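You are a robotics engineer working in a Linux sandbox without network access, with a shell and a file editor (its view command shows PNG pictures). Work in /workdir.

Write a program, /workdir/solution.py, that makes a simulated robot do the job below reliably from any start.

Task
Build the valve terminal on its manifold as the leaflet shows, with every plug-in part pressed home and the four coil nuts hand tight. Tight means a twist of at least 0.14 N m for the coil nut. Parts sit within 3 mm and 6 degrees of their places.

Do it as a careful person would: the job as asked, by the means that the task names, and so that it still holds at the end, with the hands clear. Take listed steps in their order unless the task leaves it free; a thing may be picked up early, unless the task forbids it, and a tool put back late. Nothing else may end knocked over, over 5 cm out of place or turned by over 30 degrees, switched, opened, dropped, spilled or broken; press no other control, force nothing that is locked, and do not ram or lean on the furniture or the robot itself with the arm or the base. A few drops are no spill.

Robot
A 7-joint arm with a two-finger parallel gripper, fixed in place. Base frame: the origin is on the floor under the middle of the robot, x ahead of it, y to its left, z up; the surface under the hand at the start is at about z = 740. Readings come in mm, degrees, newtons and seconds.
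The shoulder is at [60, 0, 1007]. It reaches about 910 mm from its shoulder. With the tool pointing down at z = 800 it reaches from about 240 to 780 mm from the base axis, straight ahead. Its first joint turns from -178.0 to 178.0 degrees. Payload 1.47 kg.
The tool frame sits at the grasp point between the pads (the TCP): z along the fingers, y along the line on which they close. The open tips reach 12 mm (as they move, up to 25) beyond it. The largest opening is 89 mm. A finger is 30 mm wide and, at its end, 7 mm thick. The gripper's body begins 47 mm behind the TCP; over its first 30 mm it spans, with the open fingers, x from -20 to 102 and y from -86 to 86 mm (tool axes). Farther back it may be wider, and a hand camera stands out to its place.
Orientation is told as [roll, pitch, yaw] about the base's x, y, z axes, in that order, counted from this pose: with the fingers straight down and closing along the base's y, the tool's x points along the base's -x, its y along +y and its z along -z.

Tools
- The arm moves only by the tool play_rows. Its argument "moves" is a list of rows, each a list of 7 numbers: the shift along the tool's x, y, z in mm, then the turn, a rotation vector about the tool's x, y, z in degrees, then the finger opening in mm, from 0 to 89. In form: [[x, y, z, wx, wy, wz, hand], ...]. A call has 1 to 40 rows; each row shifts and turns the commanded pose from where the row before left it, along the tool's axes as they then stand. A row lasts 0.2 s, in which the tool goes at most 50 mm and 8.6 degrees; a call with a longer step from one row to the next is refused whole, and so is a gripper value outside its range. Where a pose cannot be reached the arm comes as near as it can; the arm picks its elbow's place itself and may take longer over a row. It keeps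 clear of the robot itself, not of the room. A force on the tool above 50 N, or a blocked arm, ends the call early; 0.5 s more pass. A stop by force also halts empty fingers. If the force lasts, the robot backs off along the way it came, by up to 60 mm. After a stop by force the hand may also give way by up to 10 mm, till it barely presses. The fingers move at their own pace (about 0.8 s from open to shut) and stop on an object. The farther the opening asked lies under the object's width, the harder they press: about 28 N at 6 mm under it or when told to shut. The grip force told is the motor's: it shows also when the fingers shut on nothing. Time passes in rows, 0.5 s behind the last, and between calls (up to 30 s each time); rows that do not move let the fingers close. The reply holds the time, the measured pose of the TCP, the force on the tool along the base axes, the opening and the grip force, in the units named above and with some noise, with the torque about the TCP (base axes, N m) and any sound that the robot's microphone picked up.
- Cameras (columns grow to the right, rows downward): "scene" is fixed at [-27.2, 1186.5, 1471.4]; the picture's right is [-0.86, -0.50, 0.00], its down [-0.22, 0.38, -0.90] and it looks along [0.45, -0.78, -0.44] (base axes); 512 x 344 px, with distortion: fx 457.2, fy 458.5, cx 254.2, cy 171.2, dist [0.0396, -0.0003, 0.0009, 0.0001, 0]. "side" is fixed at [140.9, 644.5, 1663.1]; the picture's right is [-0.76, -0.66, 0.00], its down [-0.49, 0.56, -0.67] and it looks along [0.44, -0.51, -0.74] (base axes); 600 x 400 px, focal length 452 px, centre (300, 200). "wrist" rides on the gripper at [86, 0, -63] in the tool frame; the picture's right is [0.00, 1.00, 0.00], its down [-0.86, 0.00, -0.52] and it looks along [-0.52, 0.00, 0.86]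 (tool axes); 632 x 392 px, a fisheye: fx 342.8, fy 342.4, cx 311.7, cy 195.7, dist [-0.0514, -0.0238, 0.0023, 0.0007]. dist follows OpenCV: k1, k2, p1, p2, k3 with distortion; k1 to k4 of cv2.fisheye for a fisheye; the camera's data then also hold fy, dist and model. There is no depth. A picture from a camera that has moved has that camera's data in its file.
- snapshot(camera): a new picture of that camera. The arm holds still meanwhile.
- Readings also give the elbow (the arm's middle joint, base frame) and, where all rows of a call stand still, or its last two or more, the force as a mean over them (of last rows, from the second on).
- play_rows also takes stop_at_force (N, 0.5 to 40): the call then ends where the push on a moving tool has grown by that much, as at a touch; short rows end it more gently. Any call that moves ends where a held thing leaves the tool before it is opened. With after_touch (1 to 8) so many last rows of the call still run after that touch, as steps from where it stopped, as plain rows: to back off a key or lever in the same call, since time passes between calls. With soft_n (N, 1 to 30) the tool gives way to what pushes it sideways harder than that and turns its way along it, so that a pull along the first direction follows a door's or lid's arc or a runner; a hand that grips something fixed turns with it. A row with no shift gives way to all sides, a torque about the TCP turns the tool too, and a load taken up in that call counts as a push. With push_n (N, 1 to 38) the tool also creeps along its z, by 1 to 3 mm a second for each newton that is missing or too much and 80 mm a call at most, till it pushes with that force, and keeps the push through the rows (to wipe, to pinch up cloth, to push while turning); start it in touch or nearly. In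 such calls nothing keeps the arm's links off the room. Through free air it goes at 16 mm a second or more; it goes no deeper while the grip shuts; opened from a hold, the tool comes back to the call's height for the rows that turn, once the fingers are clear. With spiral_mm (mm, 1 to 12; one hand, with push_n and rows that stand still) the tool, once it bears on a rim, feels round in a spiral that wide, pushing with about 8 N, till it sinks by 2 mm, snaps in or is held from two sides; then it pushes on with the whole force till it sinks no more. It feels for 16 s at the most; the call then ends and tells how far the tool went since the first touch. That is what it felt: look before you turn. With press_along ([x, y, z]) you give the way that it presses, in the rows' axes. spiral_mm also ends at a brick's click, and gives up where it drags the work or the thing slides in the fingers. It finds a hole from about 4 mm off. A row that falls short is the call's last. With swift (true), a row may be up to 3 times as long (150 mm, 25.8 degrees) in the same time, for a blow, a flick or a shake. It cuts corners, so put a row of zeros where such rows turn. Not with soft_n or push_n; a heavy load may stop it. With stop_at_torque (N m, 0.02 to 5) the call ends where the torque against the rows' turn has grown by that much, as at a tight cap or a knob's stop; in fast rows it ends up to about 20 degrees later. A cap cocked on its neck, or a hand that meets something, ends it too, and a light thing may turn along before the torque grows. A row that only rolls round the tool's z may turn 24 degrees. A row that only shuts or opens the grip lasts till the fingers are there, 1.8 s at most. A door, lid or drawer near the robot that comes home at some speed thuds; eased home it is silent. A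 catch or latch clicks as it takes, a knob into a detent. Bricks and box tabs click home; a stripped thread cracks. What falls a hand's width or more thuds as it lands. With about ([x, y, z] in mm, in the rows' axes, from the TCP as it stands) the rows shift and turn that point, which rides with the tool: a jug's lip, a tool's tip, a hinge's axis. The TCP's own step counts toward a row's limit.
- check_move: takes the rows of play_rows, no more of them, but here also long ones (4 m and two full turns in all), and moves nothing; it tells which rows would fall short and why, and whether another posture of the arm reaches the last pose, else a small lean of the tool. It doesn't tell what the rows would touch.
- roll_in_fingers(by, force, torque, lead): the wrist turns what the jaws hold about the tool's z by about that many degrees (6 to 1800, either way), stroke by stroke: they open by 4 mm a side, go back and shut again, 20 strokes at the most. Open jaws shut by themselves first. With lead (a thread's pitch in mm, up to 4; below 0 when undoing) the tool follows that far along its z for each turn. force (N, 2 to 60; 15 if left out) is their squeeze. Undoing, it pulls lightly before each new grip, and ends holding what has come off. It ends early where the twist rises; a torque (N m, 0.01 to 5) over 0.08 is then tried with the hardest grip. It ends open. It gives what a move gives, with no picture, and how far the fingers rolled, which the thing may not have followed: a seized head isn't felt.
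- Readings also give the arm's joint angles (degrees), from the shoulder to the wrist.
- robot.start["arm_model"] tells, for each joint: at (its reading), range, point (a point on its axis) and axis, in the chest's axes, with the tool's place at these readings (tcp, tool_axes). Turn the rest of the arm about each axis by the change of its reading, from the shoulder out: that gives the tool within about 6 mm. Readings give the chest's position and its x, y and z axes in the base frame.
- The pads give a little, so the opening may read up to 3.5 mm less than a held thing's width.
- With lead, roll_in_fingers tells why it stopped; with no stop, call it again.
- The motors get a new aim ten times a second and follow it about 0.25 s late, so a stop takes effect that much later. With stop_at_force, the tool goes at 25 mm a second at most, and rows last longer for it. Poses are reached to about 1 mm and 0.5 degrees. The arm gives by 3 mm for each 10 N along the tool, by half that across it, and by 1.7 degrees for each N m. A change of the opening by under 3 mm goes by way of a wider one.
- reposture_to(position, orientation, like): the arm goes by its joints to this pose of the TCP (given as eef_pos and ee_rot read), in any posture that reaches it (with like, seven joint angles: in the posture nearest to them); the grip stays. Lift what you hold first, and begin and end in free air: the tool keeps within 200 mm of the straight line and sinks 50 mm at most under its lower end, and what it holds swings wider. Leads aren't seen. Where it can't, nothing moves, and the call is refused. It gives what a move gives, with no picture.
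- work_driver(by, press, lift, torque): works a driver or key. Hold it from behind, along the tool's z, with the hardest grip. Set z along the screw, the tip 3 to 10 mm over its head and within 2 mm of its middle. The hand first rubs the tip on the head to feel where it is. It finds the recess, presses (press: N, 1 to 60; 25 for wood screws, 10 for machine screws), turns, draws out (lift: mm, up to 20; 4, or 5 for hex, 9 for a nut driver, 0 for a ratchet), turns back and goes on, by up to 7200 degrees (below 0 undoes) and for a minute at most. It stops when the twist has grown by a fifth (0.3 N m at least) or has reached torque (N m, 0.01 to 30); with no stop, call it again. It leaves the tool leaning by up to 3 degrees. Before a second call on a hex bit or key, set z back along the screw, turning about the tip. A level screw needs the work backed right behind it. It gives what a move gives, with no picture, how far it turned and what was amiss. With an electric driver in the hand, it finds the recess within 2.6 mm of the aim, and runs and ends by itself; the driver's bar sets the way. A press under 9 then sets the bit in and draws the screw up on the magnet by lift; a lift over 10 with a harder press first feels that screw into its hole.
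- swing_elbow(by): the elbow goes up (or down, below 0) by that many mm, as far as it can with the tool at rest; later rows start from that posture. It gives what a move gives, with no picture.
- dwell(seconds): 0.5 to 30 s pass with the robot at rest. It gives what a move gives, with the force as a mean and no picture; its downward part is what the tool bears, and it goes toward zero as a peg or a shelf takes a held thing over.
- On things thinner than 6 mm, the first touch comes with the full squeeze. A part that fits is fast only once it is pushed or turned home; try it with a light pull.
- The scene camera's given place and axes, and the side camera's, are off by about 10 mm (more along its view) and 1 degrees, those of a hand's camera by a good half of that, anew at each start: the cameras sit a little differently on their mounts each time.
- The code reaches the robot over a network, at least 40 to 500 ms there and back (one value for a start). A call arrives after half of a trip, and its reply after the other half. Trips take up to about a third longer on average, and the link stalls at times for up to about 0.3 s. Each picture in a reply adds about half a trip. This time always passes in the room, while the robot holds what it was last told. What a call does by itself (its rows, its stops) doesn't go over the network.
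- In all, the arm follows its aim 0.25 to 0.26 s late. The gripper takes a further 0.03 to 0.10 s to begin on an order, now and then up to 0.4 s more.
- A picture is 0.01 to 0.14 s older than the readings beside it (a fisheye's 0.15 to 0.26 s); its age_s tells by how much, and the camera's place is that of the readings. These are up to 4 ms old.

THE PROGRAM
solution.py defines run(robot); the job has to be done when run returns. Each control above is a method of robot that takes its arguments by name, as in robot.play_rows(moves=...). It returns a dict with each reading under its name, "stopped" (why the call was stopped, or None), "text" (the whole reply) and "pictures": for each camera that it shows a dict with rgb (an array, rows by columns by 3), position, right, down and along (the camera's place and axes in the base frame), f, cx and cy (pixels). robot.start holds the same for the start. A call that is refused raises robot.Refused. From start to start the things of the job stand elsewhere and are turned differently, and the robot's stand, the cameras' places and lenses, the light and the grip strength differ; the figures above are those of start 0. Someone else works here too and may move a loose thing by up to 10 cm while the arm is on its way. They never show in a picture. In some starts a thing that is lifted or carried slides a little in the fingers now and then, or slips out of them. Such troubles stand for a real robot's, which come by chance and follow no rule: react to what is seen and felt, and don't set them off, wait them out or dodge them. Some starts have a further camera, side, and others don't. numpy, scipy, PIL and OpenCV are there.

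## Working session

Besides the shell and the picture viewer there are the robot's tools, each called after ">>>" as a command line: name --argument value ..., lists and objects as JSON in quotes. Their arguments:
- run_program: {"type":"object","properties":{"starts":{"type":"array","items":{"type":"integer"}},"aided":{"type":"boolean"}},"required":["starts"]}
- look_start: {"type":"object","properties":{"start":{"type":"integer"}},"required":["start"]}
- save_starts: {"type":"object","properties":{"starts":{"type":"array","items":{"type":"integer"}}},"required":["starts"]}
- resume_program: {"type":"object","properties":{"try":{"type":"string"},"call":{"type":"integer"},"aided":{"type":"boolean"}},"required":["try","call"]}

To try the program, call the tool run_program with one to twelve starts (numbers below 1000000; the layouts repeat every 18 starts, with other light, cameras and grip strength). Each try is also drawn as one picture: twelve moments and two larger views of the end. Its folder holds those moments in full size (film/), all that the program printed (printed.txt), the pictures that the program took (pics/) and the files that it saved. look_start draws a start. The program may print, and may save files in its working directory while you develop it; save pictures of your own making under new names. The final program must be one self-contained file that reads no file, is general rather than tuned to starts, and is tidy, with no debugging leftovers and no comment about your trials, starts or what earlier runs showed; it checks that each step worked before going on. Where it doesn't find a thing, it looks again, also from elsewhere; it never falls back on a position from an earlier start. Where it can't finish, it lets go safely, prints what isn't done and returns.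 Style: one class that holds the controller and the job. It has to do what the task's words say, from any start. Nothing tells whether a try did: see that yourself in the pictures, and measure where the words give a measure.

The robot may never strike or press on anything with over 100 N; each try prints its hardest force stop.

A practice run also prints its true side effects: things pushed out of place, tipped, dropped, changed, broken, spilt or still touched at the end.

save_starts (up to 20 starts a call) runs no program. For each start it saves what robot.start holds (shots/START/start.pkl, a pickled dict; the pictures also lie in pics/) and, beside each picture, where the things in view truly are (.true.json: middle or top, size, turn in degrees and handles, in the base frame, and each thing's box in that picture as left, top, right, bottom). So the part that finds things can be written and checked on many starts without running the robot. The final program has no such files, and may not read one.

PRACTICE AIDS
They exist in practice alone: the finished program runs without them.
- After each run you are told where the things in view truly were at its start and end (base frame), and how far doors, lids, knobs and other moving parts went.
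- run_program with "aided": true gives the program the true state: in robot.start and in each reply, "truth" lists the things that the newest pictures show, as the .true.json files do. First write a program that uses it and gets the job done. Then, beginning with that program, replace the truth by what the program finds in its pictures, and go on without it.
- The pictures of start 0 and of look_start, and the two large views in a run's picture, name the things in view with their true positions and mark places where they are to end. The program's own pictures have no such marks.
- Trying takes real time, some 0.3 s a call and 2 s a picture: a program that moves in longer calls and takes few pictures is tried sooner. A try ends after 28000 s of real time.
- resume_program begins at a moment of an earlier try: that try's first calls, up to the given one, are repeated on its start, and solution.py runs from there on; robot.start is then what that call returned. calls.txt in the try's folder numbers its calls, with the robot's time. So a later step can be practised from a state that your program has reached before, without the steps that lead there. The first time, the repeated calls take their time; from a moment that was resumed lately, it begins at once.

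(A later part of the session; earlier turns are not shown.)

```bash
cd /workdir && cat core.py
```

```text
"""Builds the valve terminal: bus module and plate, valves, coils, nuts, gauge and silencers.

Lengths are in mm, angles in degrees, poses are 4 x 4 matrices in the base frame.  All things are
found by matching solid models to pictures of the hand camera, which is calibrated on the manifold.
"""
import contextlib
import functools
import itertools
from collections import Counter
from types import SimpleNamespace

import cv2
import numpy as np
from numpy.linalg import inv, norm
from scipy.spatial import ConvexHull
from scipy.spatial.transform import Rotation

cv2.setNumThreads(1)

# ---------------------------------------------------------------- poses

AHEAD, LEFT, UP = np.eye(3)
DOWN = np.diag([-1.0, 1.0, -1.0])  # axes of the tool when it points straight down


def turn(vector):
    return Rotation.from_rotvec(vector, degrees=True).as_matrix()


def turn_of(matrix):
    return Rotation.from_matrix(matrix[..., :3, :3]).as_rotvec(degrees=True)


def pose_of(axes=np.eye(3), place=(0, 0, 0)):
    axes, place = np.asarray(axes), np.asarray(place)
    pose = np.zeros(np.broadcast_shapes(axes.shape[:-2], place.shape[:-1]) + (4, 4))
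    pose[..., :3, :3], pose[..., :3, 3], pose[..., 3, 3] = axes, place, 1
    return pose


def shifted(pose, shift):
    return pose_of(pose[..., :3, :3], pose[..., :3, 3] + shift)


def apply(pose, points):
    """Points (n, 3) under one pose or a stack of poses."""
    return points @ np.swapaxes(pose[..., :3, :3], -1, -2) + pose[..., None, :3, 3]


def unit(vector):
    return vector / (norm(vector, axis=-1, keepdims=True) + 1e-12)


def angle(a, b):
    return np.degrees(np.arccos(np.clip((unit(a) * unit(b)).sum(-1), -1, 1)))


def turn_between(a, b):
    """The shortest turn, as a vector, that takes direction a to direction b."""
    return unit(np.cross(a, b)) * angle(a, b)[..., None]


def grid(*axes):
    return np.stack(np.meshgrid(*axes, indexing="ij"), -1).reshape(-1, len(axes)).astype(float)


# ---------------------------------------------------------------- solid models

PAINTS = ("table", "tray", "grey", "white", "black", "brass", "blue", "green", "yellow", "red", "shade", "shiny")


def block(x0, x1, y0, y1, z0, z1, paint="black"):
    return [(x0, y0), (x1, y0), (x1, y1), (x0, y1)], z0, z1, paint


def rod(x, y, radius, z0, z1, paint="black"):
    sides = 24 if radius > 10 else 14
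    around = np.arange(sides) * 2 * np.pi / sides
    return (x, y) + radius * (1 + 3.3 / sides**2) * np.c_[np.cos(around), np.sin(around)], z0, z1, paint


def scatter(count):
    """Evenly spread points in the unit square."""
    return (0.5 + np.arange(round(count))[:, None] * [0.7548777, 0.5698403]) % 1


SIGHTS = np.array([turn(360 * around * UP) @ (np.sqrt(high * (1 - high)) * 2, 0, 2 * high - 1)
                   for around, high in zip(np.arange(600) * 0.618034, np.linspace(0, 1, 600))])  # all directions


def make_solid(prisms):
    """A union of convex prisms, each given by its bounding planes."""
    planes, firsts, corners = [], [], []
    for outline, z0, z1, _ in prisms:
        low = np.c_[outline, np.full(len(outline), z0)]
        outward = unit(np.cross(np.roll(low, -1, 0) - low, UP))
        firsts.append(len(planes))
        planes += [*np.c_[outward, (outward * low).sum(1)], (0, 0, 1, z1), (0, 0, -1, -z0)]
        corners += [*low, *(low + (z1 - z0) * UP)]
    corners = np.array(corners)
    middle = (corners.min(0) + corners.max(0)) / 2
    return SimpleNamespace(prisms=prisms, planes=np.array(planes), firsts=np.array(firsts), corners=corners, middle=middle,
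                           radius=norm(corners - middle, axis=1).max())


def make_shape(prisms, skin_step=4.0, edge_step=2.5, **more):
    """A solid with sample points on its painted skin and along its edges."""
    shape, skin, edges = SimpleNamespace(**vars(make_solid(prisms)), **more), [], []
    for outline, z0, z1, paint in prisms:
        low = np.c_[outline, np.full(len(outline), z0)]
        sides, rise = np.roll(low, -1, 0) - low, (z1 - z0) * UP
        lengths, outward = norm(sides, axis=1), unit(np.cross(sides, UP))
        for along, high in scatter(lengths.sum() * (z1 - z0) / skin_step**2):
            at = np.interp(along * lengths.sum(), np.r_[0, lengths.cumsum()], np.arange(len(low) + 1))
            i = int(at)
            skin.append((*(low[i] + sides[i] * (at - i) + rise * high), *outward[i], PAINTS.index(paint)))
        size = np.ptp(low, axis=0)[:2]
        spots = low.min(0)[:2] + scatter(size.prod() / skin_step**2) * size
        spots = spots[(spots @ outward[:, :2].T < (outward * low).sum(1)).all(1)]
        skin += [(*spot, z, 0, 0, side, PAINTS.index(paint)) for z, side in ((z0, -1), (z1, 1)) for spot in spots]
        for i, corner in enumerate(low):
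            lines = [(corner + rise, sides[i], outward[i], UP, 0)]
            if z1 - z0 > 0.5:
                lines += [(corner, sides[i], outward[i], -UP, 0), (corner, rise, outward[i - 1], outward[i], len(low) > 4)]
            for start, run, a, b, smooth in lines:
                count = max(1, round(norm(run) / edge_step))
                edges += [(*(start + run * (k + 0.5) / count), *unit(run), *a, *b, smooth) for k in range(count)]
    skin, edges = np.array(skin), np.array(edges)
    skin = skin[~inside(shape, skin[:, :3] + 0.05 * skin[:, 3:6])]
    shape.skin, shape.normals, shape.paints = skin[:, :3], skin[:, 3:6], skin[:, 6].astype(int)
    shape.shows = (SIGHTS @ skin[:, 3:6].T).clip(0) * skin_step**2  # the area that each skin point shows to each sight
    if skin_step < 5:
        shape.shows *= [first_hit(shape, skin[:, :3] + 0.1 * skin[:, 3:6], sight[None]) == np.inf for sight in SIGHTS]
    at, a, b = edges[:, :3], 0.05 * edges[:, 6:9], 0.05 * edges[:, 9:12]
    past_a, past_b, beyond = inside(shape, at + a - b), inside(shape, at + b - a), inside(shape, at + a + b)
    shape.edges = edges[(~past_a & ~past_b) | ((past_a ^ past_b) & beyond)]
    return shape


def inside(shape, points):
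    outside = points @ shape.planes[:, :3].T > shape.planes[:, 3]
    return ~np.logical_or.reduceat(outside, shape.firsts, axis=-1).all(-1)


def first_hit(shape, origins, rays):
    """How many ray lengths ahead each ray first lies within the shape (inf: never)."""
    planes = shape.planes.astype(np.float32)
    slope = np.float32(rays) @ planes[:, :3].T + np.float32(1e-12)
    reach = (planes[:, 3] - np.float32(origins) @ planes[:, :3].T) / slope
    enter = np.maximum.reduceat(np.where(slope < 0, reach, 0), shape.firsts, axis=-1).clip(0)
    leave = np.minimum.reduceat(np.where(slope > 0, reach, np.inf), shape.firsts, axis=-1)
    return np.where(enter < leave, enter, np.inf).min(-1)


def hidden_by(things, points, eye):
    hidden = np.zeros(len(points), bool)
    for thing in things:
        centre = apply(thing.pose, thing.shape.middle)[0] - eye
        near = norm(np.cross(unit(points - eye), centre), axis=1) < thing.shape.radius
        if near.any():
            back = inv(thing.pose)
            own, own_eye = apply(back, points[near]), apply(back, eye)
            hidden[near] |= first_hit(thing.shape, own_eye, own - own_eye) < 0.99
    return hidden


def make_thing(shape, pose, kind=None):
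    return SimpleNamespace(shape=shape, pose=pose, kind=kind)


def middle_of(thing):
    return apply(thing.pose, thing.shape.middle)[0]


def nudged(shape, pose, steps, axes=np.eye(3)):
    """The pose shifted along the axes and turned about them, through the shape's middle."""
    steps = np.asarray(steps, float)
    centre, twist = apply(pose, shape.middle)[0], turn(steps[..., 3:] @ axes.T)
    return pose_of(twist, centre + steps[..., :3] @ axes.T - twist @ centre) @ pose


def part_shape(prisms, grips, rests, entry, skin_step=4.0, is_round=False, topples=False):
    """A part to build in.

    grips: closing axis, point, width, and how far the hand may lean from the part's axis to build it in.
    rests: the directions that may point up when it lies.  entry: how far above its place it first touches.
    """
    return make_shape(prisms, skin_step, grips=grips, rests=unit(np.array(rests, float)), entry=entry, round=is_round, topples=topples)


BOX_RESTS = (UP, LEFT, -LEFT, AHEAD, -AHEAD, -UP)


def valve_shape(colour):
    fittings = [rod(x, 0, r, z0, z1, paint) for x in (-24, -10) for r, z0, z1, paint in ((4.6, 34, 38.5, colour), (5, 38.5, 42, "blue"))]
    return part_shape([block(-32, 32, -11, 11, 0, 22, colour), block(-32, 0, -11, 11, 22, 34, colour), block(-32.1, -32, -10, 10, 9, 21, "shiny"),
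                       rod(15, 0, 4.4, 22, 55, "shiny"), rod(15, 0, 4.4, 55, 55.1, "grey"), *fittings],
                      [(LEFT, (-2, 0, 15), 22, 16), (AHEAD, (0, 0, 12), 64, 16), (AHEAD, (15, 0, 47), 9, -1)], BOX_RESTS[:5], 7)


# Each part's frame has its origin at the foot and, once built in, the manifold's axes.
PARTS = {
    "bus module": part_shape(
        [block(-32, 32, -17, 17, 0, 42, "grey"), block(-29, 29, -15, 15, 42, 42.2, "white"), rod(16, 0, 6, 42.2, 52, "grey"),
         rod(16, 0, 4.5, 52, 52.2), *[rod(-7, y, 2.5, 42.2, 42.4, led) for y, led in ((8, "green"), (0, "yellow"), (-8, "red"))]],
        [(LEFT, (0, 0, 25), 34, 16), (AHEAD, (0, 0, 22), 64, 16)], (*BOX_RESTS[:5], (0.23, 0, -0.97)), 7),
    "blanking plate": part_shape(
        [block(-32, 32, -11, 11, 0, 20), ([(-26.5, 0), (-11, -7.5), (-11, 7.5)], 20, 20.2, "white")],
        [(LEFT, (0, 0, 12), 22, 16), (AHEAD, (0, 0, 11), 64, 16)], BOX_RESTS, 7, 3.2),
    **{colour + " valve": valve_shape(colour) for colour in ("blue", "green", "yellow", "red")},
    "coil": part_shape(
        [block(-14, 14, -12, 12, 0, 26), block(14, 23, -9, 9, 4, 22, "grey"), rod(0, 0, 5.3, -0.2, 26.2),
         block(-10, 10, -12.2, 12.2, 8.5, 17.5, "grey")],
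        [(LEFT, (0, 0, 14), 24, 16), (AHEAD, (4.5, 0, 13), 37, -1)], BOX_RESTS[:5], 33, 3.0),
    "nut": part_shape([rod(0, 0, 11, 0, 12, "brass"), rod(0, 0, 4, -0.2, 12.2, "brass")],
                      [(LEFT, (0, 0, 6), 22, 10)], (UP, AHEAD), 7, 2.2, True),
    "gauge": part_shape([rod(0, 0, 5, 0, 11, "brass"), rod(0, 0, 8, 11, 25, "brass"), rod(0, 0, 19.8, 25, 43),
                         rod(0, 0, 18, 43, 43.4, "white")],
                        [(LEFT, (0, 0, 34), 40, 62)], (UP, AHEAD, (0.86, 0, 0.51), -UP), 12, 3.5, True, True),
    "silencer": part_shape([rod(0, 0, 4, 0, 11.5), rod(0, 0, 7.7, 11.5, 18), rod(0, 0, 7.9, 18, 47.5, "white")],
                           [(LEFT, (0, 0, 32), 16, 62)], (UP, AHEAD, -UP), 12, 2.5, True, True),
}

# The manifold's frame: origin on the bench under station 3, x away from the labels, y toward BUS.
DECK = 34
STATIONS = {1: 92, 2: 46, 3: 0, 4: -46, 5: -92}
PINS = [(21, 141)] + [(16, y) for y in STATIONS.values()]
LABELS = [(141, 17), (-135, 15.9), (-173, 15.9)] + [(y, 9.8) for y in STATIONS.values()]
MANIFOLD = make_shape(
    [block(-36, 36, -196, 161, 6, DECK, "grey"), block(-55.6, 44.6, -198.4, 170.5, 0, 6, "grey"),
     *[rod(side * x, y, 3.4 - side / 2, DECK, DECK + 7, "brass") for x, y in PINS for side in (-1, 1)],
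     *[block(-52.8, -39.1, y - half, y + half, 6, 6.2) for y, half in LABELS]], 10, 4)
MANIFOLD_OUTLINE = make_solid([block(-36, 36, -196, 161, 0, DECK), block(-56, 45, -199, 171, 0, 6), block(-8, 8, -215, -196, 0, 29)])
PIN_ROWS = make_solid([block(side * x - 5, side * x + 5, y - 5, y + 5, DECK, DECK + 7) for x, y in PINS for side in (-1, 1)])
CARTONS = make_solid([block(328, 440, -620, 620, 0, 48)])
WALLS = make_solid([block(435, 520, -840, 800, 0, 400), block(-400, 520, -840, -755, 0, 400)])
BEYOND_BENCH = make_solid([block(-9000, 9000, *sides, -1, 0) for sides in ((-9000, -615), (592, 9000))]
                          + [block(*sides, -9000, 9000, -1, 0) for sides in ((-9000, -343), (400, 9000))])
LEAFLET = make_shape([block(0, 297, -210, 210, -2, 0, "white")], 16, 10)
LEAFLET_OUTLINE = make_solid([block(-4, 305, -218, 218, -8, 3)])


def tray_shape(half, *extra):
    rims = [block(x - 1.5, x + 1.5, -half, half, 4, 12, "tray") for x in (-114, 114)]
    rims += [block(-115.5, 115.5, y - 1.5, y + 1.5, 4, 12, "tray") for y in (1.5 - half, half - 1.5)]
    return make_shape([block(-115.5, 115.5, -half, half, 0, 4, "tray"), *rims, *extra], 10, 8)


# What else stands on the bench, and where the search for it begins.
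FURNISHINGS = ((LEAFLET, pose_of(turn(-60 * LEFT), (230, -12, 5.7))), (tray_shape(109), pose_of(place=(50, 315, 0))),
               (tray_shape(121, block(58.5, 95.5, -88, 97, 4, 20, "tray")), pose_of(place=(50, -355, 0))))

# The leaflet's steps in their order: each part and its place on the manifold.
VALVES = {1: "blue valve", 2: "green valve", 4: "yellow valve", 5: "red valve"}
STEPS = [("bus module", (0, 141, DECK)), ("blanking plate", (0, STATIONS[3], DECK)),
         *[(valve, (0, STATIONS[station], DECK)) for station, valve in VALVES.items()],
         *[(kind, (15, STATIONS[station], DECK + height)) for kind, height in (("coil", 22), ("nut", 48)) for station in VALVES],
         ("silencer", (22, -135, DECK - 12)), ("silencer", (-22, -135, DECK - 12)), ("gauge", (0, -176, DECK - 12))]

# ---------------------------------------------------------------- height maps

MAP_CORNER, MAP_SIZE = np.array([100, -1100]), np.array([1050, 2100])


def make_terrain(things, bench, margins=(0, 1, 3, 5, 8, 20, 45)):
    """The things' heights over the bench on a 1 mm grid, widened by each margin (or narrowed, below 0)."""
    heights, layers = np.zeros(MAP_SIZE, np.uint8), {}
    for thing in things:
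        back = inv(thing.pose)
        for prism in (make_solid([prism]) for prism in thing.shape.prisms):
            corners = apply(thing.pose, prism.corners)[:, :2] - MAP_CORNER
            (x0, y0), (x1, y1) = np.clip([corners.min(0), corners.max(0) + 1], 0, MAP_SIZE).astype(int)
            cells = grid(np.arange(x0, x1), np.arange(y0, y1), [0]) + (*MAP_CORNER, bench + 255)
            tops = (255.4 - first_hit(prism, apply(back, cells), -back[None, :3, 2])).clip(0).reshape(x1 - x0, y1 - y0)
            heights[x0:x1, y0:y1] = np.maximum(heights[x0:x1, y0:y1], tops)
    for margin in margins:
        brush = cv2.getStructuringElement(cv2.MORPH_ELLIPSE if 1 < margin < 6 else cv2.MORPH_RECT, (2 * abs(margin) + 1,) * 2)
        layers[margin] = (cv2.erode if margin < 0 else cv2.dilate)(heights, brush)
    return SimpleNamespace(layers=layers, bench=bench)


def cells_of(points):
    return tuple(np.moveaxis((points[..., :2] - MAP_CORNER + 0.5).clip(0, MAP_SIZE - 1).astype(int), -1, 0))


def height_at(terrain, points, margin=0):
    return terrain.layers[margin][cells_of(points)] + np.float64(terrain.bench)


def gap_under(terrain, points, margin):
    """The least height of each set of points over the terrain."""
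    return (points[..., 2] - height_at(terrain, points, margin)).min(-1)


def grounded(terrain, points):
    """The points moved onto the lowest surface close by."""
    return points + (height_at(terrain, points, -3) - points[..., 2])[..., None] * UP


# ---------------------------------------------------------------- the hand

CAMERA = pose_of([[0, -0.856, -0.517], [1, 0, 0], [0, -0.517, 0.856]], (86.06, 0, -63))
FINGER_STEPS = ((0, 19, 7.5), (19, 38, 14), (38, 48, 22), (48, 72, 35))  # from, to (behind the tip), thickness


def tip_depth(opening):
    """How far the finger tips reach beyond the TCP."""
    return np.sqrt(55**2 - (opening / 2 - 8.9) ** 2) - 30.04


def finger_blocks(opening):
    tip, half = tip_depth(opening), opening / 2
    return [block(-15, 15, *sorted((side * half, side * (half + thick))), tip - far, tip - near)
            for side in (-1, 1) for near, far, thick in FINGER_STEPS]


# ---------------------------------------------------------------- pictures


def project(view, points):
    local = (points - view.pose[:3, 3]) @ view.pose[:3, :3]
    off_axis = np.hypot(local[..., 0], local[..., 1]) + 1e-9
    theta = np.arctan2(off_axis, local[..., 2]).clip(0, 1.3)
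    bent = theta * np.polyval(view.lens, theta**2)
    return local[..., :2] * (bent / off_axis)[..., None] * view.focal + view.centre


def slopes(view, points):
    """Pixels moved for each mm along the base axes: (..., 2, 3)."""
    return np.stack([project(view, points + step) - project(view, points - step) for step in np.eye(3) / 2], -1)


def pixels(image, spots):
    """Flat indices of the nearest pixels; what lies outside lands on the picture's border."""
    height, width = image.shape[-2:]
    return (spots[..., 1] + 0.5).clip(0, height - 1).astype(int) * width + (spots[..., 0] + 0.5).clip(0, width - 1).astype(int)


def make_view(picture, tool, opening, mount):
    """A picture taken with the hand at pose `tool`; mount is the camera's true pose in its nominal one."""
    view = SimpleNamespace(rgb=np.asarray(picture["rgb"], np.uint8), told=tool @ CAMERA,
                           focal=np.array([picture["f"], picture["fy"]]), centre=np.array([picture["cx"], picture["cy"]]),
                           lens=np.r_[picture["dist"][3::-1], 1], tool=tool, opening=opening)
    view.pose = view.told @ mount
    view.free = free_pixels(view)
    return view


def free_pixels(view):
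    """The pixels that show the scene rather than the fingers or the lens's rim."""
    height, width = view.rgb.shape[:2]
    free = np.zeros((height, width), np.uint8)
    cv2.circle(free, tuple(view.centre.astype(int).tolist()), 318, 1, -1)
    free[:3] = free[-3:] = free[:, :3] = free[:, -3:] = 0
    for outline, z0, z1, _ in finger_blocks(view.opening):
        (x0, y0), _, (x1, y1), _ = outline
        points = grid(np.linspace(x0 - 1.5, x1 + 1.5, 3), (y0 - 1.5, y1 + 1.5), (z0 - 1.5, z1 + 1.5))
        spots = project(view, apply(view.tool, points))
        cv2.fillConvexPoly(free, cv2.convexHull(spots.round().astype(np.int32)), 0)
    return free.astype(bool)


def in_sight(view, points):
    return view.free.ravel()[pixels(view.free, project(view, points))]


def colour_features(rgb):
    """Brightness and two hues, all logarithmic."""
    logs = np.log(rgb + np.float32(8))
    return np.stack([logs.mean(-1), logs[..., 0] - logs[..., 1], logs[..., 2] - logs[..., 1]], -1)


# ---------------------------------------------------------------- fitting models to edges


def visible_edges(shape, pose, view, others):
    """Points on the edges that the view shows, in the base frame, and the edges' directions."""
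    eye = apply(inv(pose), view.pose[:3, 3])[0]
    at, run, a, b, smooth = np.split(shape.edges, [3, 6, 9, 12], 1)
    sees_a, sees_b = ((eye - at) * a).sum(1) > 0, ((eye - at) * b).sum(1) > 0
    keep = np.where(smooth[:, 0] > 0, sees_a ^ sees_b, sees_a | sees_b) & in_sight(view, apply(pose, at))
    lifted = (at + 0.08 * (a * sees_a[:, None] + b * sees_b[:, None]))[keep]
    keep[keep] = first_hit(shape, lifted, eye - lifted) > 1
    keep[keep] = ~hidden_by(others, apply(pose, at[keep]), view.pose[:3, 3])
    return apply(pose, at[keep]), run[keep] @ pose[:3, :3].T


def nearest_steps(view, spots, across, reach):
    """Offset and strength of the likeliest colour step on a line through each spot."""
    offsets = np.arange(-reach - 1.5, reach + 1.6, 0.5)
    lines = spots[:, None] + offsets[:, None] * across[:, None]
    profile = sum(cv2.remap(view.rgb, np.float32(lines + side * across[:, None, ::-1] * (1, -1)), None, cv2.INTER_LINEAR).astype(np.float32)
                  for side in (-1, 0, 1))
    profile = np.log(profile / 3 + 25)
    profile = (profile[:, 2:] + profile[:, 1:-1] + profile[:, :-2]) / 3
    step, offsets = norm(profile[:, 2:] - profile[:, :-2], axis=2) / np.sqrt(3), offsets[3:-3]
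    before, here, after = step[:, :-2], step[:, 1:-1], step[:, 2:]
    peaks = here * ((here >= before) & (here >= after))
    best = np.arange(len(spots)), np.argmax(np.sqrt(peaks) * np.exp(-0.5 * (offsets / reach) ** 2), 1)
    fine = ((before - after) / np.minimum(before - 2 * here + after, -1e-6))[best].clip(-1, 1)
    return offsets[best[1]] + fine / 4, peaks[best]


def seek_edges(shape, pose, view, steps, axes, others=()):
    """How well the picture's edges support the shape's, for each step away from the pose."""
    at, run = visible_edges(shape, pose, view, others)
    if len(at) < 8:
        return np.zeros(len(steps))
    at, run = at[::len(at) // 160 + 1], run[::len(at) // 160 + 1]
    along = np.einsum("nij,nj->ni", slopes(view, at), run)
    bins = np.round(np.arctan2(along[:, 0], -along[:, 1]) * 8 / np.pi).astype(int) % 8
    logs = cv2.GaussianBlur(np.log(view.rgb + np.float32(25)), (0, 0), 1.2)
    dx, dy = cv2.Sobel(logs, -1, 1, 0), cv2.Sobel(logs, -1, 0, 1)
    rises = np.array([norm(dx * np.float32(np.cos(a)) + dy * np.float32(np.sin(a)), axis=2) for a in np.arange(8) * np.pi / 8])
    support = (rises - np.roll(rises, 4, 0)).clip(0) * view.free
    blur = 0.5 * view.focal[0] / norm(at.mean(0) - view.pose[:3, 3])
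    support = np.array([cv2.GaussianBlur(layer / (layer + 0.3), (0, 0), blur).ravel() for layer in support])
    moves = nudged(shape, pose, steps, axes) @ inv(pose)
    return np.concatenate([support[bins, pixels(view.free, project(view, apply(moves[i:i + 500], at)))].mean(1)
                           for i in range(0, len(steps), 500)])


def fit_edges(shape, pose, views, slack, reaches=(4, 3, 2, 2), others=(), axes=np.eye(3), mount=None):
    """Moves a pose till the shape's edges lie on the pictures' edges.

    slack: how far the shape may shift along and turn about the given axes.  With a mount, the
    camera's mount is fitted as well.  Gives the pose, the share of edges that were met, and the mount.
    """
    stiffness = np.r_[slack, [1e-4] * 6 if mount is None else [15, 15, 15, 2, 2, 2]] ** -2.0
    total, met = np.zeros(12), 0.0
    for reach in reaches:
        centre, rows = apply(pose, shape.middle)[0], []
        for view in views:
            at, run = visible_edges(shape, pose, view, others)
            if len(at):
                slope = slopes(view, at)
                across = unit(np.einsum("nij,nj->ni", slope, run)[:, ::-1] * (1, -1))
                offset, strength = nearest_steps(view, project(view, at), across, reach)
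                pull, eye_axes = np.einsum("ni,nij->nj", across, slope), view.pose[:3, :3]
                rows.append(np.c_[pull @ axes, np.radians(np.cross(at - centre, pull)) @ axes, -pull @ eye_axes,
                                  -np.radians(np.cross(at - view.pose[:3, 3], pull)) @ eye_axes,
                                  offset, ((strength - 0.015) / 0.1).clip(0, 1)])
        if not rows:
            break
        rows, change = np.vstack(rows), np.zeros(12)
        effect, offset, trust = rows[:, :12], rows[:, 12], rows[:, 13]
        for scale in (1, 0.5, 0.3, 0.25, 0.25):
            weighted = effect.T * trust / (1 + ((offset - effect @ change) / (scale * reach)) ** 2)
            change = np.linalg.solve(weighted @ effect + np.diag(stiffness), weighted @ offset - stiffness * total)
        total += change
        met = np.mean((abs(offset - effect @ change) < 1) & (trust > 0.15))
        pose = nudged(shape, pose, change[:6], axes)
        if mount is not None:
            mount = mount @ pose_of(turn(change[9:]), change[6:9])
            for view in views:
                view.pose = view.told @ mount
    return pose, met, mount


def find_manifold(view, bench):
    """Rough pose of the manifold and how sure it is, by its grey body, dark labels and brass pins."""
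    light, redness, blueness = np.moveaxis(colour_features(view.rgb), -1, 0)
    dark = (cv2.GaussianBlur(light, (0, 0), 8) - light).clip(-0.3, 0.3)
    brassy = cv2.morphologyEx(redness - blueness, cv2.MORPH_TOPHAT, np.ones((15, 15))).clip(0, 0.5)
    x, y = np.meshgrid(np.arange(-70, 60, 2), np.arange(-210, 180, 2), indexing="ij")
    body = (abs(x) < 36) & (y > -196) & (y < 161) | (x < 0) & (x > -62) & (y > -198) & (y < 170)
    labels = sum((abs(x + 46) < 7) & (abs(y - at) < half) for at, half in LABELS)[:16]
    pins = sum(np.exp(-((abs(x) - px) ** 2 + (y - py) ** 2) / 32) for px, py in PINS)
    cues = (redness.clip(-0.05, 0.2), DECK, -1.0 * body), (dark, 6, labels), (brassy, DECK + 4, pins)
    area = grid(np.arange(-250, 250, 2), np.arange(-550, 550, 2), [0]).reshape(250, 550, 3)
    grain = np.random.default_rng(0).normal(0, 0.01, area.shape[:2])
    best = -1, None
    for yaw in range(-24, 25, 2):
        floor, match = area @ turn(yaw * UP).T + (580, 0, bench), 0
        for image, height, template in cues:
            flat = cv2.remap(image, np.float32(project(view, floor + height * UP)), None, cv2.INTER_LINEAR,
                             borderValue=float(np.median(image)))
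            match = match + cv2.matchTemplate(np.float32(flat + grain), np.float32(template), cv2.TM_CCOEFF_NORMED)[:251 - len(x)]
        i, j = np.unravel_index(match.argmax(), match.shape)
        if match[i, j] > best[0]:
            best = match[i, j], pose_of(turn(yaw * UP), floor[i + 35, j + 105])
    return best
```

```bash
cd /workdir && cat find.py
```

```text
# ---------------------------------------------------------------- colours

BENCH_RGB = np.array([120, 100, 78])  # pictures are balanced so that the bench has this colour
# paint, weight, then mean and spread of brightness, and mean, trend with brightness and spread of both hues
COLOURS = (
    ("table", 4.0, 4.70, 0.16, 0.161, -0.06, 0.016, -0.216, 0.10, 0.024),
    ("table", 1.0, 4.30, 0.25, 0.190, -0.06, 0.022, -0.265, 0.10, 0.035),
    ("tray", 2.0, 5.20, 0.13, 0.027, -0.01, 0.009, -0.170, 0.06, 0.014),
    ("shade", 0.6, 4.80, 0.30, 0.045, -0.05, 0.016, -0.225, 0.13, 0.028),
    ("grey", 1.0, 4.40, 0.30, 0.004, -0.07, 0.022, -0.100, 0.09, 0.030),
    ("white", 0.7, 5.00, 0.28, 0.022, -0.05, 0.016, -0.120, 0.09, 0.020),
    ("white", 0.4, 5.38, 0.18, -0.018, 0.00, 0.016, -0.055, 0.02, 0.024),
    ("black", 1.0, 3.30, 0.36, 0.055, -0.03, 0.050, -0.125, 0.02, 0.070),
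    ("black", 0.6, 3.98, 0.17, -0.012, 0.00, 0.020, -0.026, 0.01, 0.024),
    ("brass", 0.5, 4.00, 0.30, 0.220, -0.16, 0.030, -0.630, 0.25, 0.090),
    ("brass", 0.5, 4.80, 0.32, 0.116, -0.03, 0.020, -0.500, 0.07, 0.055),
    ("brass", 0.1, 5.40, 0.20, 0.060, -0.20, 0.040, -0.330, 0.30, 0.080),
    ("blue", 1.0, 4.17, 0.45, -0.360, -0.10, 0.115, 0.380, 0.10, 0.095),
    ("green", 1.0, 4.05, 0.45, -0.520, -0.03, 0.150, -0.420, 0.19, 0.065),
    ("yellow", 1.0, 4.30, 0.40, 0.235, -0.10, 0.030, -0.940, 0.35, 0.115),
    ("red", 1.0, 4.00, 0.45, 0.830, -0.17, 0.160, -0.190, 0.18, 0.065),
)
ALIKE = (("grey", "white", 45), ("grey", "black", 45), ("brass", "yellow", 45), ("white", "shade", 60), ("tray", "shade", 100))


def paint_shares(rgb):
    """For each paint and pixel, how likely the pixel shows that paint."""
    light, redness, blueness = np.moveaxis(colour_features(rgb), -1, 0)
    shares = np.zeros((len(PAINTS), *light.shape), np.float32)
    for paint, weight, mean, spread, red, red_trend, red_spread, blue, blue_trend, blue_spread in COLOURS:
        step = light - mean
        off = (step / spread) ** 2 + ((redness - red - red_trend * step) / red_spread) ** 2
        off += ((blueness - blue - blue_trend * step) / blue_spread) ** 2
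        shares[PAINTS.index(paint)] += weight / (spread * red_spread * blue_spread) / (1 + off / 5) ** 4
    return shares / shares.sum(0)


def colour_balance(views, manifold):
    """Gains for red, green and blue that give the bench beside the manifold its standard colour."""
    points = apply(manifold, grid(np.r_[-200:-80:8, 70:190:8], np.arange(-190, 190, 8), [0]))
    seen = [view.rgb.reshape(-1, 3)[pixels(view.free, project(view, points[in_sight(view, points)]))] for view in views]
    return np.float32(BENCH_RGB / np.median(np.vstack(seen), 0))


def rate_paints(view, balance):
    """Rates each pixel for each paint, from -40 (another paint) to 60 (this one); 0 tells nothing."""
    shares = paint_shares(cv2.GaussianBlur(view.rgb * balance, (3, 3), 0.6))
    rates = 100 * shares - 40
    for *pair, likeness in ALIKE:
        for own, other in itertools.permutations(map(PAINTS.index, pair)):
            rates[own] += likeness * shares[other]
    rates[:, view.rgb.max(-1) >= 250] = -40 * (np.array(PAINTS) == "black")[:, None]
    rates[PAINTS.index("shiny")] = 0
    view.rates = (rates * view.free).astype(np.int8)


def mask_paints(view, clutter):
    """clutter: (thing, paints) pairs; where the thing shows, these paints are no sign of a loose part."""
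    rays = rays_of(view, grid(np.arange(1, view.free.shape[0], 3), np.arange(1, view.free.shape[1], 3))[:, ::-1])
    for thing, paints in clutter:
        back = inv(thing.pose)
        shown = first_hit(thing.shape, apply(back, view.pose[:3, 3]), rays @ back[:3, :3].T) < np.inf
        shown = cv2.resize(np.uint8(shown).reshape((view.free.shape[0] + 1) // 3, -1), view.free.shape[::-1])
        shown = cv2.dilate(shown, np.ones((5, 5))) > 0
        for paint in map(PAINTS.index, paints):
            view.rates[paint][shown] = view.rates[paint][shown].clip(None, 0)


def rays_of(view, spots):
    flat = (spots - view.centre) / view.focal
    angles = np.linspace(0, 1.3, 80)
    theta = np.interp(norm(flat, axis=1), angles * np.polyval(view.lens, angles**2), angles)
    return np.c_[unit(flat) * np.sin(theta)[:, None], np.cos(theta)] @ view.pose[:3, :3].T


def skin_rates(shape, poses, view, every=1):
    """For each pose and skin point: the rate of its paint at its pixel, and the area that it shows."""
    sight = np.einsum("mji,mj->mi", poses[:, :3, :3], view.pose[:3, 3] - poses[:, :3, 3]) - shape.middle
    spots = pixels(view.free, project(view, apply(poses, shape.skin[::every])))
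    return view.rates.reshape(len(PAINTS), -1)[shape.paints[::every], spots], shape.shows[(sight @ SIGHTS.T).argmax(1), ::every]


def paint_score(shape, poses, views, every=1):
    """How much of the shape's skin, less what speaks against it, the pictures show at each pose."""
    return sum(np.multiply(*skin_rates(shape, poses, view, every)).sum(1) for view in views) * every / 100 / len(views)


def agreement(thing, views, others=()):
    """The mean rate of a thing's skin and the share of it in sight; what other things explain is left out."""
    total = shown = whole = 1e-9
    for view in views:
        (rates,), (areas,) = skin_rates(thing.shape, thing.pose[None], view)
        eye = view.pose[:3, 3]
        rates = rates * ~hidden_by(others, eye + 2 * (apply(thing.pose, thing.shape.skin) - eye), eye)
        total, shown, whole = total + areas @ rates, shown + areas @ (rates != 0), whole + areas.sum()
    return total / shown, shown / whole


def climb(shape, pose, views, spread, rounds=8, axes=np.eye(3), every=1):
    """Improves a pose's paint score by trying ever smaller shifts along and turns about the given axes."""
    steps = np.random.default_rng(0).normal(size=(rounds, 18, 6)) * spread
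    for shrink, half in zip(np.geomspace(1, 0.2, rounds), steps):
        tries = np.r_[half, -half] * shrink
        order = np.argsort(-paint_score(shape, nudged(shape, pose, tries, axes), views, every))
        pose = nudged(shape, pose, np.array([0.4, 0.27, 0.18, 0.1, 0.05]) @ tries[order[:5]], axes)
    return pose


# ---------------------------------------------------------------- finding things


def find_furnishing(shape, pose, views):
    """The pose of a tray or the leaflet within some 10 cm of the given one, and the share of its edges met."""
    poses = nudged(shape, pose, grid(np.arange(-100, 101, 25), np.arange(-100, 101, 25), [0], [0], [0], (-16, 0, 16)))
    pose = climb(shape, poses[paint_score(shape, poses, views, 6).argmax()], views, (20, 20, 0, 0, 0, 7), 12, every=3)
    fits = [fit_edges(shape, shifted(pose, aside * LEFT), views, (10, 10, 0.01, 0.01, 0.01, 3), (6, 4, 3, 2)) for aside in (-10, 0, 10)]
    return max(fits, key=lambda fit: fit[1])[:2]


def resting(shape, axes, place):
    """The pose with these axes whose middle is over the place and whose lowest point is at its height."""
    lowest = (axes[..., 2, :] @ shape.corners.T).min(-1)
    return pose_of(axes, place - (axes @ shape.middle) * (1, 1, 0) - lowest[..., None] * UP)


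def lying_axes(shape):
    """The ways in which a part can lie on a level surface."""
    ways = []
    for up in shape.rests:
        yaws = np.arange(0, 1 if shape.round and abs(up[2]) > 0.99 else 360, 20)
        ways += list(turn(yaws[:, None] * UP) @ turn(turn_between(up + 1e-6 * LEFT, UP)))
    return np.array(ways)


def facing_views(views, point, blinds):
    """The nearest views that show the point."""
    around = point + grid((-12, 12), (-12, 12), [0])
    views = [view for view in views if in_sight(view, around).all() and not hidden_by(blinds, point[None], view.pose[:3, 3])[0]]
    return sorted(views, key=lambda view: norm(view.pose[:3, 3] - point))[:8]


def alike(shape, a, b):
    return angle(a[:, 2], b[:, 2]) < 50 and (shape.round or angle(a[:, 0], b[:, 0]) < 50)


def overlap(a, b):
    core = a.shape.middle + 0.7 * (a.shape.skin[::5] - a.shape.middle)
    return inside(b.shape, apply(inv(b.pose) @ a.pose, core)).mean() > 0.1


def guesses_at(kind, place, views):
    """A few different ways in which a part of this kind may lie at the place, scored by its paints."""
    shape, ways = PARTS[kind], lying_axes(PARTS[kind])
    poses = resting(shape, ways[:, None], place + grid((-1, 0, 1), (-1, 0, 1), [0]) * shape.radius / 5)
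    scores = paint_score(shape, poses.reshape(-1, 4, 4), views[:4], 5).reshape(len(ways), -1)
    best = scores.max(1)
    upright = np.where(ways[:, 2, 2] > 0.99, best, -np.inf).argmax()
    picks, guesses = [upright] if shape.round else [upright, (upright + 9) % 18], []  # a box also turned end for end
    for way in np.argsort(-best):
        if len(picks) < 5 and best[way] > 0.6 * best.max() and not any(alike(shape, ways[way], ways[pick]) for pick in picks):
            picks.append(way)
    for way in picks if best.max() > 0 else ():
        guess = make_thing(shape, climb(shape, poses[way, scores[way].argmax()], views, (4, 4, 0, 0, 0, 7), 7, every=3), kind)
        guess.views, guess.met = views, None
        guess.score = paint_score(shape, guess.pose[None], views)[0] * (1.15 if guess.pose[2, 2] > 0.99 else 1)
        guesses.append(guess)
    return guesses


def settled(shape, pose, views, floor, others):
    """A guessed pose fitted to the edges: lying level or, where the floor has a step, leaning."""
    level = resting(shape, pose[:3, :3], grounded(floor, apply(pose, shape.middle)[0]))
    level = climb(shape, level, views, (1.5, 1.5, 0, 0, 0, 4), 5, every=2)
    level, met, _ = fit_edges(shape, level, views, (4, 4, 0.01, 0.01, 0.01, 8), (3, 2, 2), others)
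    if np.ptp(height_at(floor, apply(level, shape.middle + 1.3 * (shape.corners - shape.middle)))) < 2:
        return level, met
    leaning = climb(shape, level, views, (2, 2, 2, 7, 7, 4), 8, every=2)
    leaning, met_leaning, _ = fit_edges(shape, leaning, views, (4, 4, 4, 12, 12, 12), (3, 3, 2, 2), others)
    differs = 4 < angle(leaning[:3, :3] @ level[2, :3], UP) < 35 or leaning[2, 3] - level[2, 3] > 2
    return (leaning, met_leaning) if differs and met_leaning > met + 0.05 else (level, met)


def likely_places(shape, count, views, places, sights):
    """The places on the grid over which most views show the shape's main paints."""
    own, signs = np.flatnonzero(np.bincount(shape.paints)[:PAINTS.index("shade")] > 0.1 * len(shape.paints)), []
    rates = [view.rates[own].max(0).ravel() for view in views]
    for height, spots in sights.items():
        if height < shape.corners[:, 2].max():
            seen = sum(np.float32(view.free.ravel()[at]) for view, at in zip(views, spots))
            sign = (sum(np.float32(rate[at]) for rate, at in zip(rates, spots)) - 10) / seen.clip(3) - 40 * (seen < 2)
            signs.append(cv2.GaussianBlur(np.float32(sign), (0, 0), shape.radius / 16))
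    signs = (np.max(signs, 0) + np.mean(signs, 0)) / 2
    peaks = (signs == cv2.dilate(signs, np.ones((7, 7)))) & (signs > -15)
    return places[peaks][np.argsort(-signs[peaks])[:count + 20]]


def find_parts(views, wanted, places, floor, blinds, known):
    """The wanted parts (a Counter of kinds) that lie on a grid of places; known things are not taken for them."""
    places, guesses, found = grounded(floor, places), [], []
    sights = {height: [np.int32(pixels(view.free, project(view, places + height * UP)) * (norm(places - view.pose[:3, 3], axis=-1) < 540))
                       for view in views] for height in (8, 20, 34)}
    for kind, count in wanted.items():
        for place in likely_places(PARTS[kind], count, views, places, sights):
            facing = facing_views(views, place + 14 * UP, blinds)
            guesses += guesses_at(kind, place, facing) if len(facing) > 1 else []
    guesses.sort(key=lambda guess: -guess.score)
    for guess in guesses:
        if any(overlap(guess, thing) for thing in known + found):
            continue
        rate, share = agreement(guess, guess.views, known + found)
        rivals = [rival for rival in guesses if rival.met is None and rival.score > 0.75 * guess.score and overlap(rival, guess)][:5]
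        if rate < 12 or share < 0.15 or not rivals:
            continue
        for rival in rivals:
            rival.pose, rival.met = settled(rival.shape, rival.pose, guess.views, floor, blinds + known + found)
            rival.worth = paint_score(rival.shape, rival.pose[None], guess.views)[0] * rival.met * (1.3 if rival.pose[2, 2] > 0.9 else 1)
        best = max(rivals, key=lambda rival: rival.worth)
        rate, share = agreement(best, best.views, known + found)
        if best.met + rate / 200 > 0.58 and rate > 12:
            best.worth *= share
            found.append(best)
    found.sort(key=lambda part: -part.worth)
    return [make_thing(part.shape, part.pose, kind) for kind, count in wanted.items()
            for part in [part for part in found if part.kind == kind][:count]]
```

```bash
cd /workdir && cat plan.py
```

```text
# ---------------------------------------------------------------- reach and room for the hand

SHOULDER = np.array([60.0, 0, 1007])
FULL_STRETCH = 642  # from the shoulder to the wrist


def wrist_of(tools):
    along = tools[..., :3, 2]
    flange = tools[..., :3, 3] - 247 * along
    return flange + 76 * unit(np.cross(np.cross(along, SHOULDER - flange), along))


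def stretch(tools):
    return norm(wrist_of(tools) - SHOULDER, axis=-1)


def bearing(place):
    return np.degrees(np.arctan2(place[1], place[0] - SHOULDER[0]))


def to_polar(tool, near=180):
    """Bearing, radius, height, tilt (two values) and twist; the last joint stands at about 180 less the twist."""
    place = tool[:3, 3]
    axes = turn(-bearing(place) * UP) @ tool[:3, :3] @ DOWN
    tilt = turn_between(UP, axes[:, 2])
    twist = turn_of(turn(-tilt) @ axes)[2]
    return np.array([bearing(place), norm((place - SHOULDER)[:2]), place[2], *tilt[:2], near + (twist - near + 180) % 360 - 180])


def from_polar(around, radius, height, tilt_x, tilt_y, twist):
    outward = turn(around * UP)
    return pose_of(outward @ turn((tilt_x, tilt_y, 0)) @ turn(twist * UP) @ DOWN, outward @ (radius, 0, height) + SHOULDER * AHEAD)


def upright_tool(place, twist):
    return pose_of(turn((bearing(place) + twist) * UP) @ DOWN, place)


def box_points(x0, x1, y0, y1, z0, z1, step):
    points = grid(*[np.linspace(a, b, int(np.ceil(abs(b - a) / step)) + 1) for a, b in ((x0, x1), (y0, y1), (z0, z1))])
    return points[((points == points.min(0)) | (points == points.max(0))).any(1)]


@functools.lru_cache(None)
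def hand_points(width, opening):
    """Points on all that the fingers sweep between two openings, and on the rest of the hand."""
    fingers, body = [], [(20, 102, -25, 25, -90, -47), (-42, 42, -58, 58, -170, -85), (-70, -42, -28, 28, -150, -85),
                         (42, 75, -10, 10, -150, -90), (-45, 45, -45, 45, -290, -170)]
    for side in (-1, 1):
        for near, far, thick in FINGER_STEPS:
            (fingers if far < 40 else body).append((-15, 15, side * (width / 2 + 1.5), side * (opening / 2 + thick),
                                                    tip_depth(opening) - far, max(tip_depth(width), tip_depth(opening)) - near))
        body.append((-20, 20, 0, side * (opening / 2 + 42), -85, -47))
    return np.vstack([box_points(*box, 4.5) for box in fingers]), np.vstack([box_points(*box, 15) for box in body])


def body_gap(terrain, tools, width, opening, margin=8):
    """The room under the gripper's body, the wrist and the forearm."""
    wrists = wrist_of(tools)
    forearm = wrists[:, None] + unit(SHOULDER - wrists)[:, None] * np.array([0, 60, 120, 180])[:, None]
    return np.minimum(gap_under(terrain, apply(tools, hand_points(width, opening)[1]), margin), gap_under(terrain, forearm, 45) - 55)


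def tightness(terrain, tools, width, opening):
    """A cost for each tool pose: 0 with room to spare, inf where the hand does not fit."""
    fingers, room = apply(tools, hand_points(width, opening)[0]), body_gap(terrain, tools, width, opening)
    near, mid, far = (gap_under(terrain, fingers, margin) for margin in (1, 3, 5))
    cost = 0.2 * (4 - near).clip(0) + 1.2 * (mid < 1.2) + 0.3 * (far < 1.2) + 0.05 * (15 - room).clip(0)
    return np.where((near > 1.2) & (room > 2), cost, np.inf)


def strain(tools):
    """A cost for each tool pose: it grows near the ends of the arm's and the wrist's ranges, and is inf beyond them."""
    places, along = tools[:, :3, 3], tools[:, :3, 2]
    outward = unit((places - SHOULDER) * (1, 1, 0))
    reach = np.maximum(stretch(tools), stretch(shifted(tools, 100 * UP)))
    camera_side = turn(turn_between(along, -UP)) @ tools[:, :3, :1]
    cost = (0.02 * (reach - 615).clip(0) + 0.02 * (300 - reach).clip(0) + 0.025 * (angle(camera_side[..., 0], outward) - 150).clip(0)
            + (angle(along, -UP) / 55) ** 2 + (-(along * outward).sum(1)).clip(0))
    return np.where((reach < FULL_STRETCH) & (angle(along, -UP) < 68), cost, np.inf)


def headroom(terrain, tools, opening, load=np.zeros((0, 3))):
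    """How far the hand and its load may sink and still travel safely, also over parts not yet seen."""
    points = apply(tools, np.vstack([hand_points(opening, opening)[0][::3], load]))
    gaps = gap_under(terrain, points, 20) - 24, body_gap(terrain, tools, opening, opening, 20) - 15, points[..., 2].min(1) - terrain.bench - 68
    return np.min(gaps, 0)


def route(terrain, start, twist, goal, opening, load):
    """Poses that lead straight up, round the robot clear of everything, and straight down."""
    first, last = to_polar(start, twist), to_polar(goal)
    change = last - first
    steps = max(norm(change[:3] * (first[1] / 57, 1, 1)) / 40, (abs(change[0] + change[5]) + norm(change[3:5])) / 7.5)
    shares, routes = np.linspace(0, 1, min(int(steps) + 2, 34)), []
    for inward in (0, 60, 120, 200):
        polar = first + shares[:, None] * change
        polar[:, 1] -= inward * np.sin(np.pi * shares)
        poses = np.array([from_polar(*values) for values in polar])
        cruise = (polar[:, 2] - headroom(terrain, poses, opening, load)).max()
        poses[:, 2, 3] = polar[:, 2].clip(cruise)
        routes.append((cruise + inward / 3 + 50 * (stretch(poses).max() - FULL_STRETCH).clip(0), poses))
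    poses = min(routes, key=lambda option: option[0])[1]
    return [start, poses[0], *poses, poses[-1], goal]


def rows_along(poses, shift_limit=48, turn_limit=8.4):
    """Rows that lead through the poses; a repeated pose makes a row that stands still."""
    rows = []
    for step in inv(np.array(poses[:-1])) @ np.array(poses[1:]):
        shift, twist = step[:3, 3], turn_of(step)
        count = int(max(norm(shift) / shift_limit, norm(twist) / turn_limit)) + 1
        rows += [np.r_[shift @ turn(twist * i / count), twist] / count for i in range(count)]
    return rows


def viewpoint(terrain, eye, target, twist):
    """The tool's pose that looks at the target from the eye, or from as near to it as the arm gets."""
    for _ in range(60):
        axes = (upright_tool(eye, twist) @ CAMERA)[:3, :3]
        tool = pose_of(turn(turn_between(axes[:, 2], target - eye)) @ axes, eye) @ inv(CAMERA)
        inward = unit((SHOULDER - eye) * (1, 1, 0))
        if norm((tool[:3, 3] - SHOULDER)[:2]) < 260 or stretch(tool) < 250:
            eye = eye - 12 * inward
        elif stretch(tool) > 615:
            eye = eye + 12 * inward
        elif headroom(terrain, tool[None], 89)[0] < 0:
            eye = eye + 8 * (inward + UP)
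        else:
            break
    return tool


# ---------------------------------------------------------------- grasps

SPARE_OPENINGS = ((18, 0), (10, 0.3), (5, 1.2))  # how much wider than the part the fingers open, and the cost
RELEASE = 8  # how much the fingers open to let go
REGRASP = 3.5  # the cost of having to set a part down and take it anew


def awkwardness(shape, tilts):
    """The cost of leaving a part so tilted; one that would topple is laid down, and can be built in from there."""
    return np.where(tilts < 5, 30, tilts / 10 - 4) if shape.topples else tilts / 10


def outlook(shape, holds, width):
    """For each hold, the cost of the best way to set the part down."""
    hand = np.vstack(hand_points(width, width + RELEASE))
    hand, costs = hand[ConvexHull(hand).vertices], []
    for up in np.r_[shape.rests, shape.rests * (-1, 1, 1)]:
        own_up = up @ holds[:, :3, :3]
        drop = (shape.corners @ up).min() + 2.5 - holds[:, :3, 3] @ up - (own_up @ hand.T).min(1)
        tilt = angle(own_up, -UP)
        cost = awkwardness(shape, angle(up, UP)) + (tilt / 55) ** 2 + 6 * abs(own_up[:, 1]) + drop.clip(0) / 2
        costs.append(np.where((tilt < 62) & (drop < 7), cost, 30))
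    return np.min(costs, 0)


@functools.lru_cache(None)
def holds_of(kind):
    """The ways to hold a part: the tool's poses in the part's frame, the grips they belong to and their costs."""
    shape, holds = PARTS[kind], []
    for grip, (closing, centre, width, most_lean) in enumerate(shape.grips):
        across = (shape.skin - centre) @ closing
        faces = [shape.skin[(abs(side * across - width / 2) < 0.9) & (side * shape.normals @ closing > 0.8)] for side in (-1, 1)]
        pitch, aside, depth = grid(np.arange(0, 360, 7.5), (0, -3, 3, -6, 6, -9, 9, -12, 12, -20, 20), (12, 9, 6, 3.5, 1.5, 0, -2, -4, -7, -12)).T
        axes = turn(pitch[:, None] * closing) @ np.c_[np.cross(closing, -UP), closing, -UP]
        tools = pose_of(axes, centre - axes[..., 0] * aside[:, None] - axes[..., 2] * (tip_depth(width) - depth)[:, None])
        back, shares, middles = np.float32(inv(tools)), [], []
        for face in faces:
            own = apply(back, np.float32(face))
            on_pad = (abs(own[..., 0]) < 14) & (abs(own[..., 2] - tip_depth(width) + 19) < 18.5)
            shares.append(on_pad.sum(1) / on_pad.sum(1).max())
            middles.append(on_pad @ face / on_pad.sum(1).clip(1)[:, None])
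        share, lever = np.minimum(*shares), norm(((middles[0] + middles[1]) / 2 - centre)[:, :2], axis=1)
        wider, lean = apply(back, np.float32(shape.skin[abs(across) > width / 2 + 1][::2])), angle(axes[..., 2], -UP)
        in_the_way = ((abs(wider[..., 0]) < 17) & (wider[..., 2] < tip_depth(width) + 2) & (abs(wider[..., 1]) < width / 2 + 18)).any(1)
        cost = 1.5 * (1 - share) ** 2 + 0.04 * lever + 0.02 * abs(aside) + 0.015 * abs(depth - 8) + 0.5 * grip
        good = (share > 0.25) & ~in_the_way & (apply(back, np.float32(shape.corners))[..., 2].min(1) > -40)
        for roll in (0,) if shape.round else (0, 180):
            rolled = tools[good] @ pose_of(turn(roll * UP))
            later = np.where(lean[good] > most_lean, REGRASP + outlook(shape, rolled, width), lean[good] / 30)
            holds.append((rolled, np.full(good.sum(), grip), cost[good] + later))
    return [np.concatenate(column) for column in zip(*holds)]


def spins(shape, poses):
    """All poses that look the same as the given ones."""
    turns = pose_of(turn(np.arange(0, 360 if shape.round else 1, 15)[:, None] * UP))
    return (poses[..., None, :, :] @ turns).reshape(-1, 4, 4)


def placing(terrain, grasp, goal):
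    """The cost of building a part in with this grasp (inf: it needs another) and the tool's pose for it."""
    tools = spins(grasp.part.shape, goal) @ grasp.hold
    if angle(grasp.hold[:3, 2], -UP) > grasp.most_lean:
        return np.inf, tools[0]
    if grasp.part.kind == "nut":  # it is let go high on its thread, after a turn from one end of the wrist's range
        return 0, min(tools, key=lambda tool: abs(to_polar(tool)[5] - 340))
    costs = tightness(terrain, tools, grasp.width, grasp.width + RELEASE) + strain(tools) + 0.1 * (1 - tools[:, 0, 0])
    return costs.min(), tools[costs.argmin()]


def grasps_of(part, terrain, goal, skew=0):
    """Grasps with room for the hand; with a skew, the closing fingers turn the part by that angle."""
    shape, (holds, grips, costs) = part.shape, holds_of(part.kind)
    tools = (spins(shape, nudged(shape, part.pose, (0, 0, 0, 0, 0, skew)))[:, None] @ holds).reshape(-1, 4, 4)
    index = np.flatnonzero((abs(tools[:, 2, 1]) < 0.6) & (tools[:, 2, 2] < -0.37))
    tools, index = tools[index], index % len(holds)
    costs = costs[index] + strain(tools) + 3 * abs(tools[:, 2, 1]) + abs(skew) / 10
    order, grasps, at_goal = np.argsort(costs)[:np.isfinite(costs).sum()], [], {}
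    for start in range(0, len(order), 150):
        batch = order[start:start + 150]
        if len(grasps) >= 60 and costs[batch[0]] > min(grasp.cost for grasp in grasps):
            break
        for grip in np.unique(grips[index[batch]]):
            some, (_, _, width, most_lean) = batch[grips[index[batch]] == grip], shape.grips[grip]
            span = round(2 * abs(apply(inv(tools[some[0]]) @ part.pose, shape.corners)[:, 1]).max()) if skew else width
            openings = [min(span + spare, 89) for spare, _ in SPARE_OPENINGS]
            some = some[np.isfinite(tightness(terrain, tools[some], width, openings[-1])) & (span < 85)]
            extra = np.array([tightness(terrain, tools[some], width, opening) for opening in openings]).T + np.array(SPARE_OPENINGS)[:, 1]
            for i, more in zip(some, extra):
                grasp = SimpleNamespace(part=part, tool=tools[i], hold=holds[index[i]], width=width, most_lean=most_lean,
                                        opening=openings[more.argmin()], cost=costs[i] + more.min())
                if goal is not None and index[i] not in at_goal and angle(grasp.hold[:3, 2], -UP) <= most_lean:
                    at_goal[index[i]] = min(placing(terrain, grasp, goal)[0], REGRASP)
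                grasp.cost += at_goal.get(index[i], 0)
                grasps.append(grasp)
    return grasps


def open_spots(terrain, manifold, near):
    """Bare places on the bench in easy reach, those with the most room round them first."""
    room = cv2.distanceTransform(np.uint8(terrain.layers[0] == 0), cv2.DIST_L2, 3)
    spots = apply(manifold, grid(np.arange(-200, 180, 20), np.arange(-500, 501, 20), [0]))
    radius = norm((spots - SHOULDER)[:, :2], axis=1)
    worth = room[cells_of(spots)].clip(0, 100) - (abs(radius - 480) - 90).clip(0) - 0.03 * norm(spots - near, axis=1)
    return spots[np.argsort(-worth)]


def parking(terrain, grasp, spot):
    """The cost of setting a held part down at the spot, upright or else with its top toward the robot, and its pose there."""
    shape = grasp.part.shape
    poses = spins(shape, resting(shape, lying_axes(shape), spot))
    tools, tops = poses @ grasp.hold, poses[:, :3, 2]
    costs = strain(tools) + 6 * abs(tools[:, 2, 1]) + awkwardness(shape, angle(tops, UP)) + tops @ unit((spot - SHOULDER) * (1, 1, 0))
    best = np.argsort(costs)[:80]
    costs = costs[best] + np.min([tightness(terrain, shifted(tools[best], drop * UP), grasp.width, grasp.width + RELEASE) + drop / 2
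                                  for drop in (1, 4, 8)], 0)
    return costs.min(), poses[best[costs.argmin()]]


def dragging(terrain, part):
    """The tool's pose with the closed finger tips on top of a part, and the freest way to slide it."""
    skin = apply(part.pose, part.shape.skin)
    ways = turn(np.arange(0, 360, 15)[:, None] * UP) @ AHEAD
    paths = skin[::3] + ways[:, None, None] * np.arange(3, 56, 4)[:, None, None]
    snags = (height_at(terrain, paths) - paths[..., 2]).clip(0).mean((1, 2))
    way = ways[np.argmin(snags + 0.02 * (height_at(terrain, paths[:, -1], 20) - terrain.bench).mean(1))]
    tries = grid(np.arange(-9, 10, 3), np.arange(-9, 10, 3), np.arange(60, 301, 15))
    top = np.r_[middle_of(part)[:2], skin[:, 2].max() + tip_depth(0)]
    tools = np.array([upright_tool(top + (x, y, 0), twist) for x, y, twist in tries])
    costs = sum(tightness(terrain, shifted(tools, along * way - 3 * UP), 0, 0) for along in (0, 25, 50)) + strain(tools) + norm(tries[:, :2], axis=1) / 4
    if not np.isfinite(costs.min()):
        raise RuntimeError("the hand does not get at it")
    return tools[costs.argmin()], way
```

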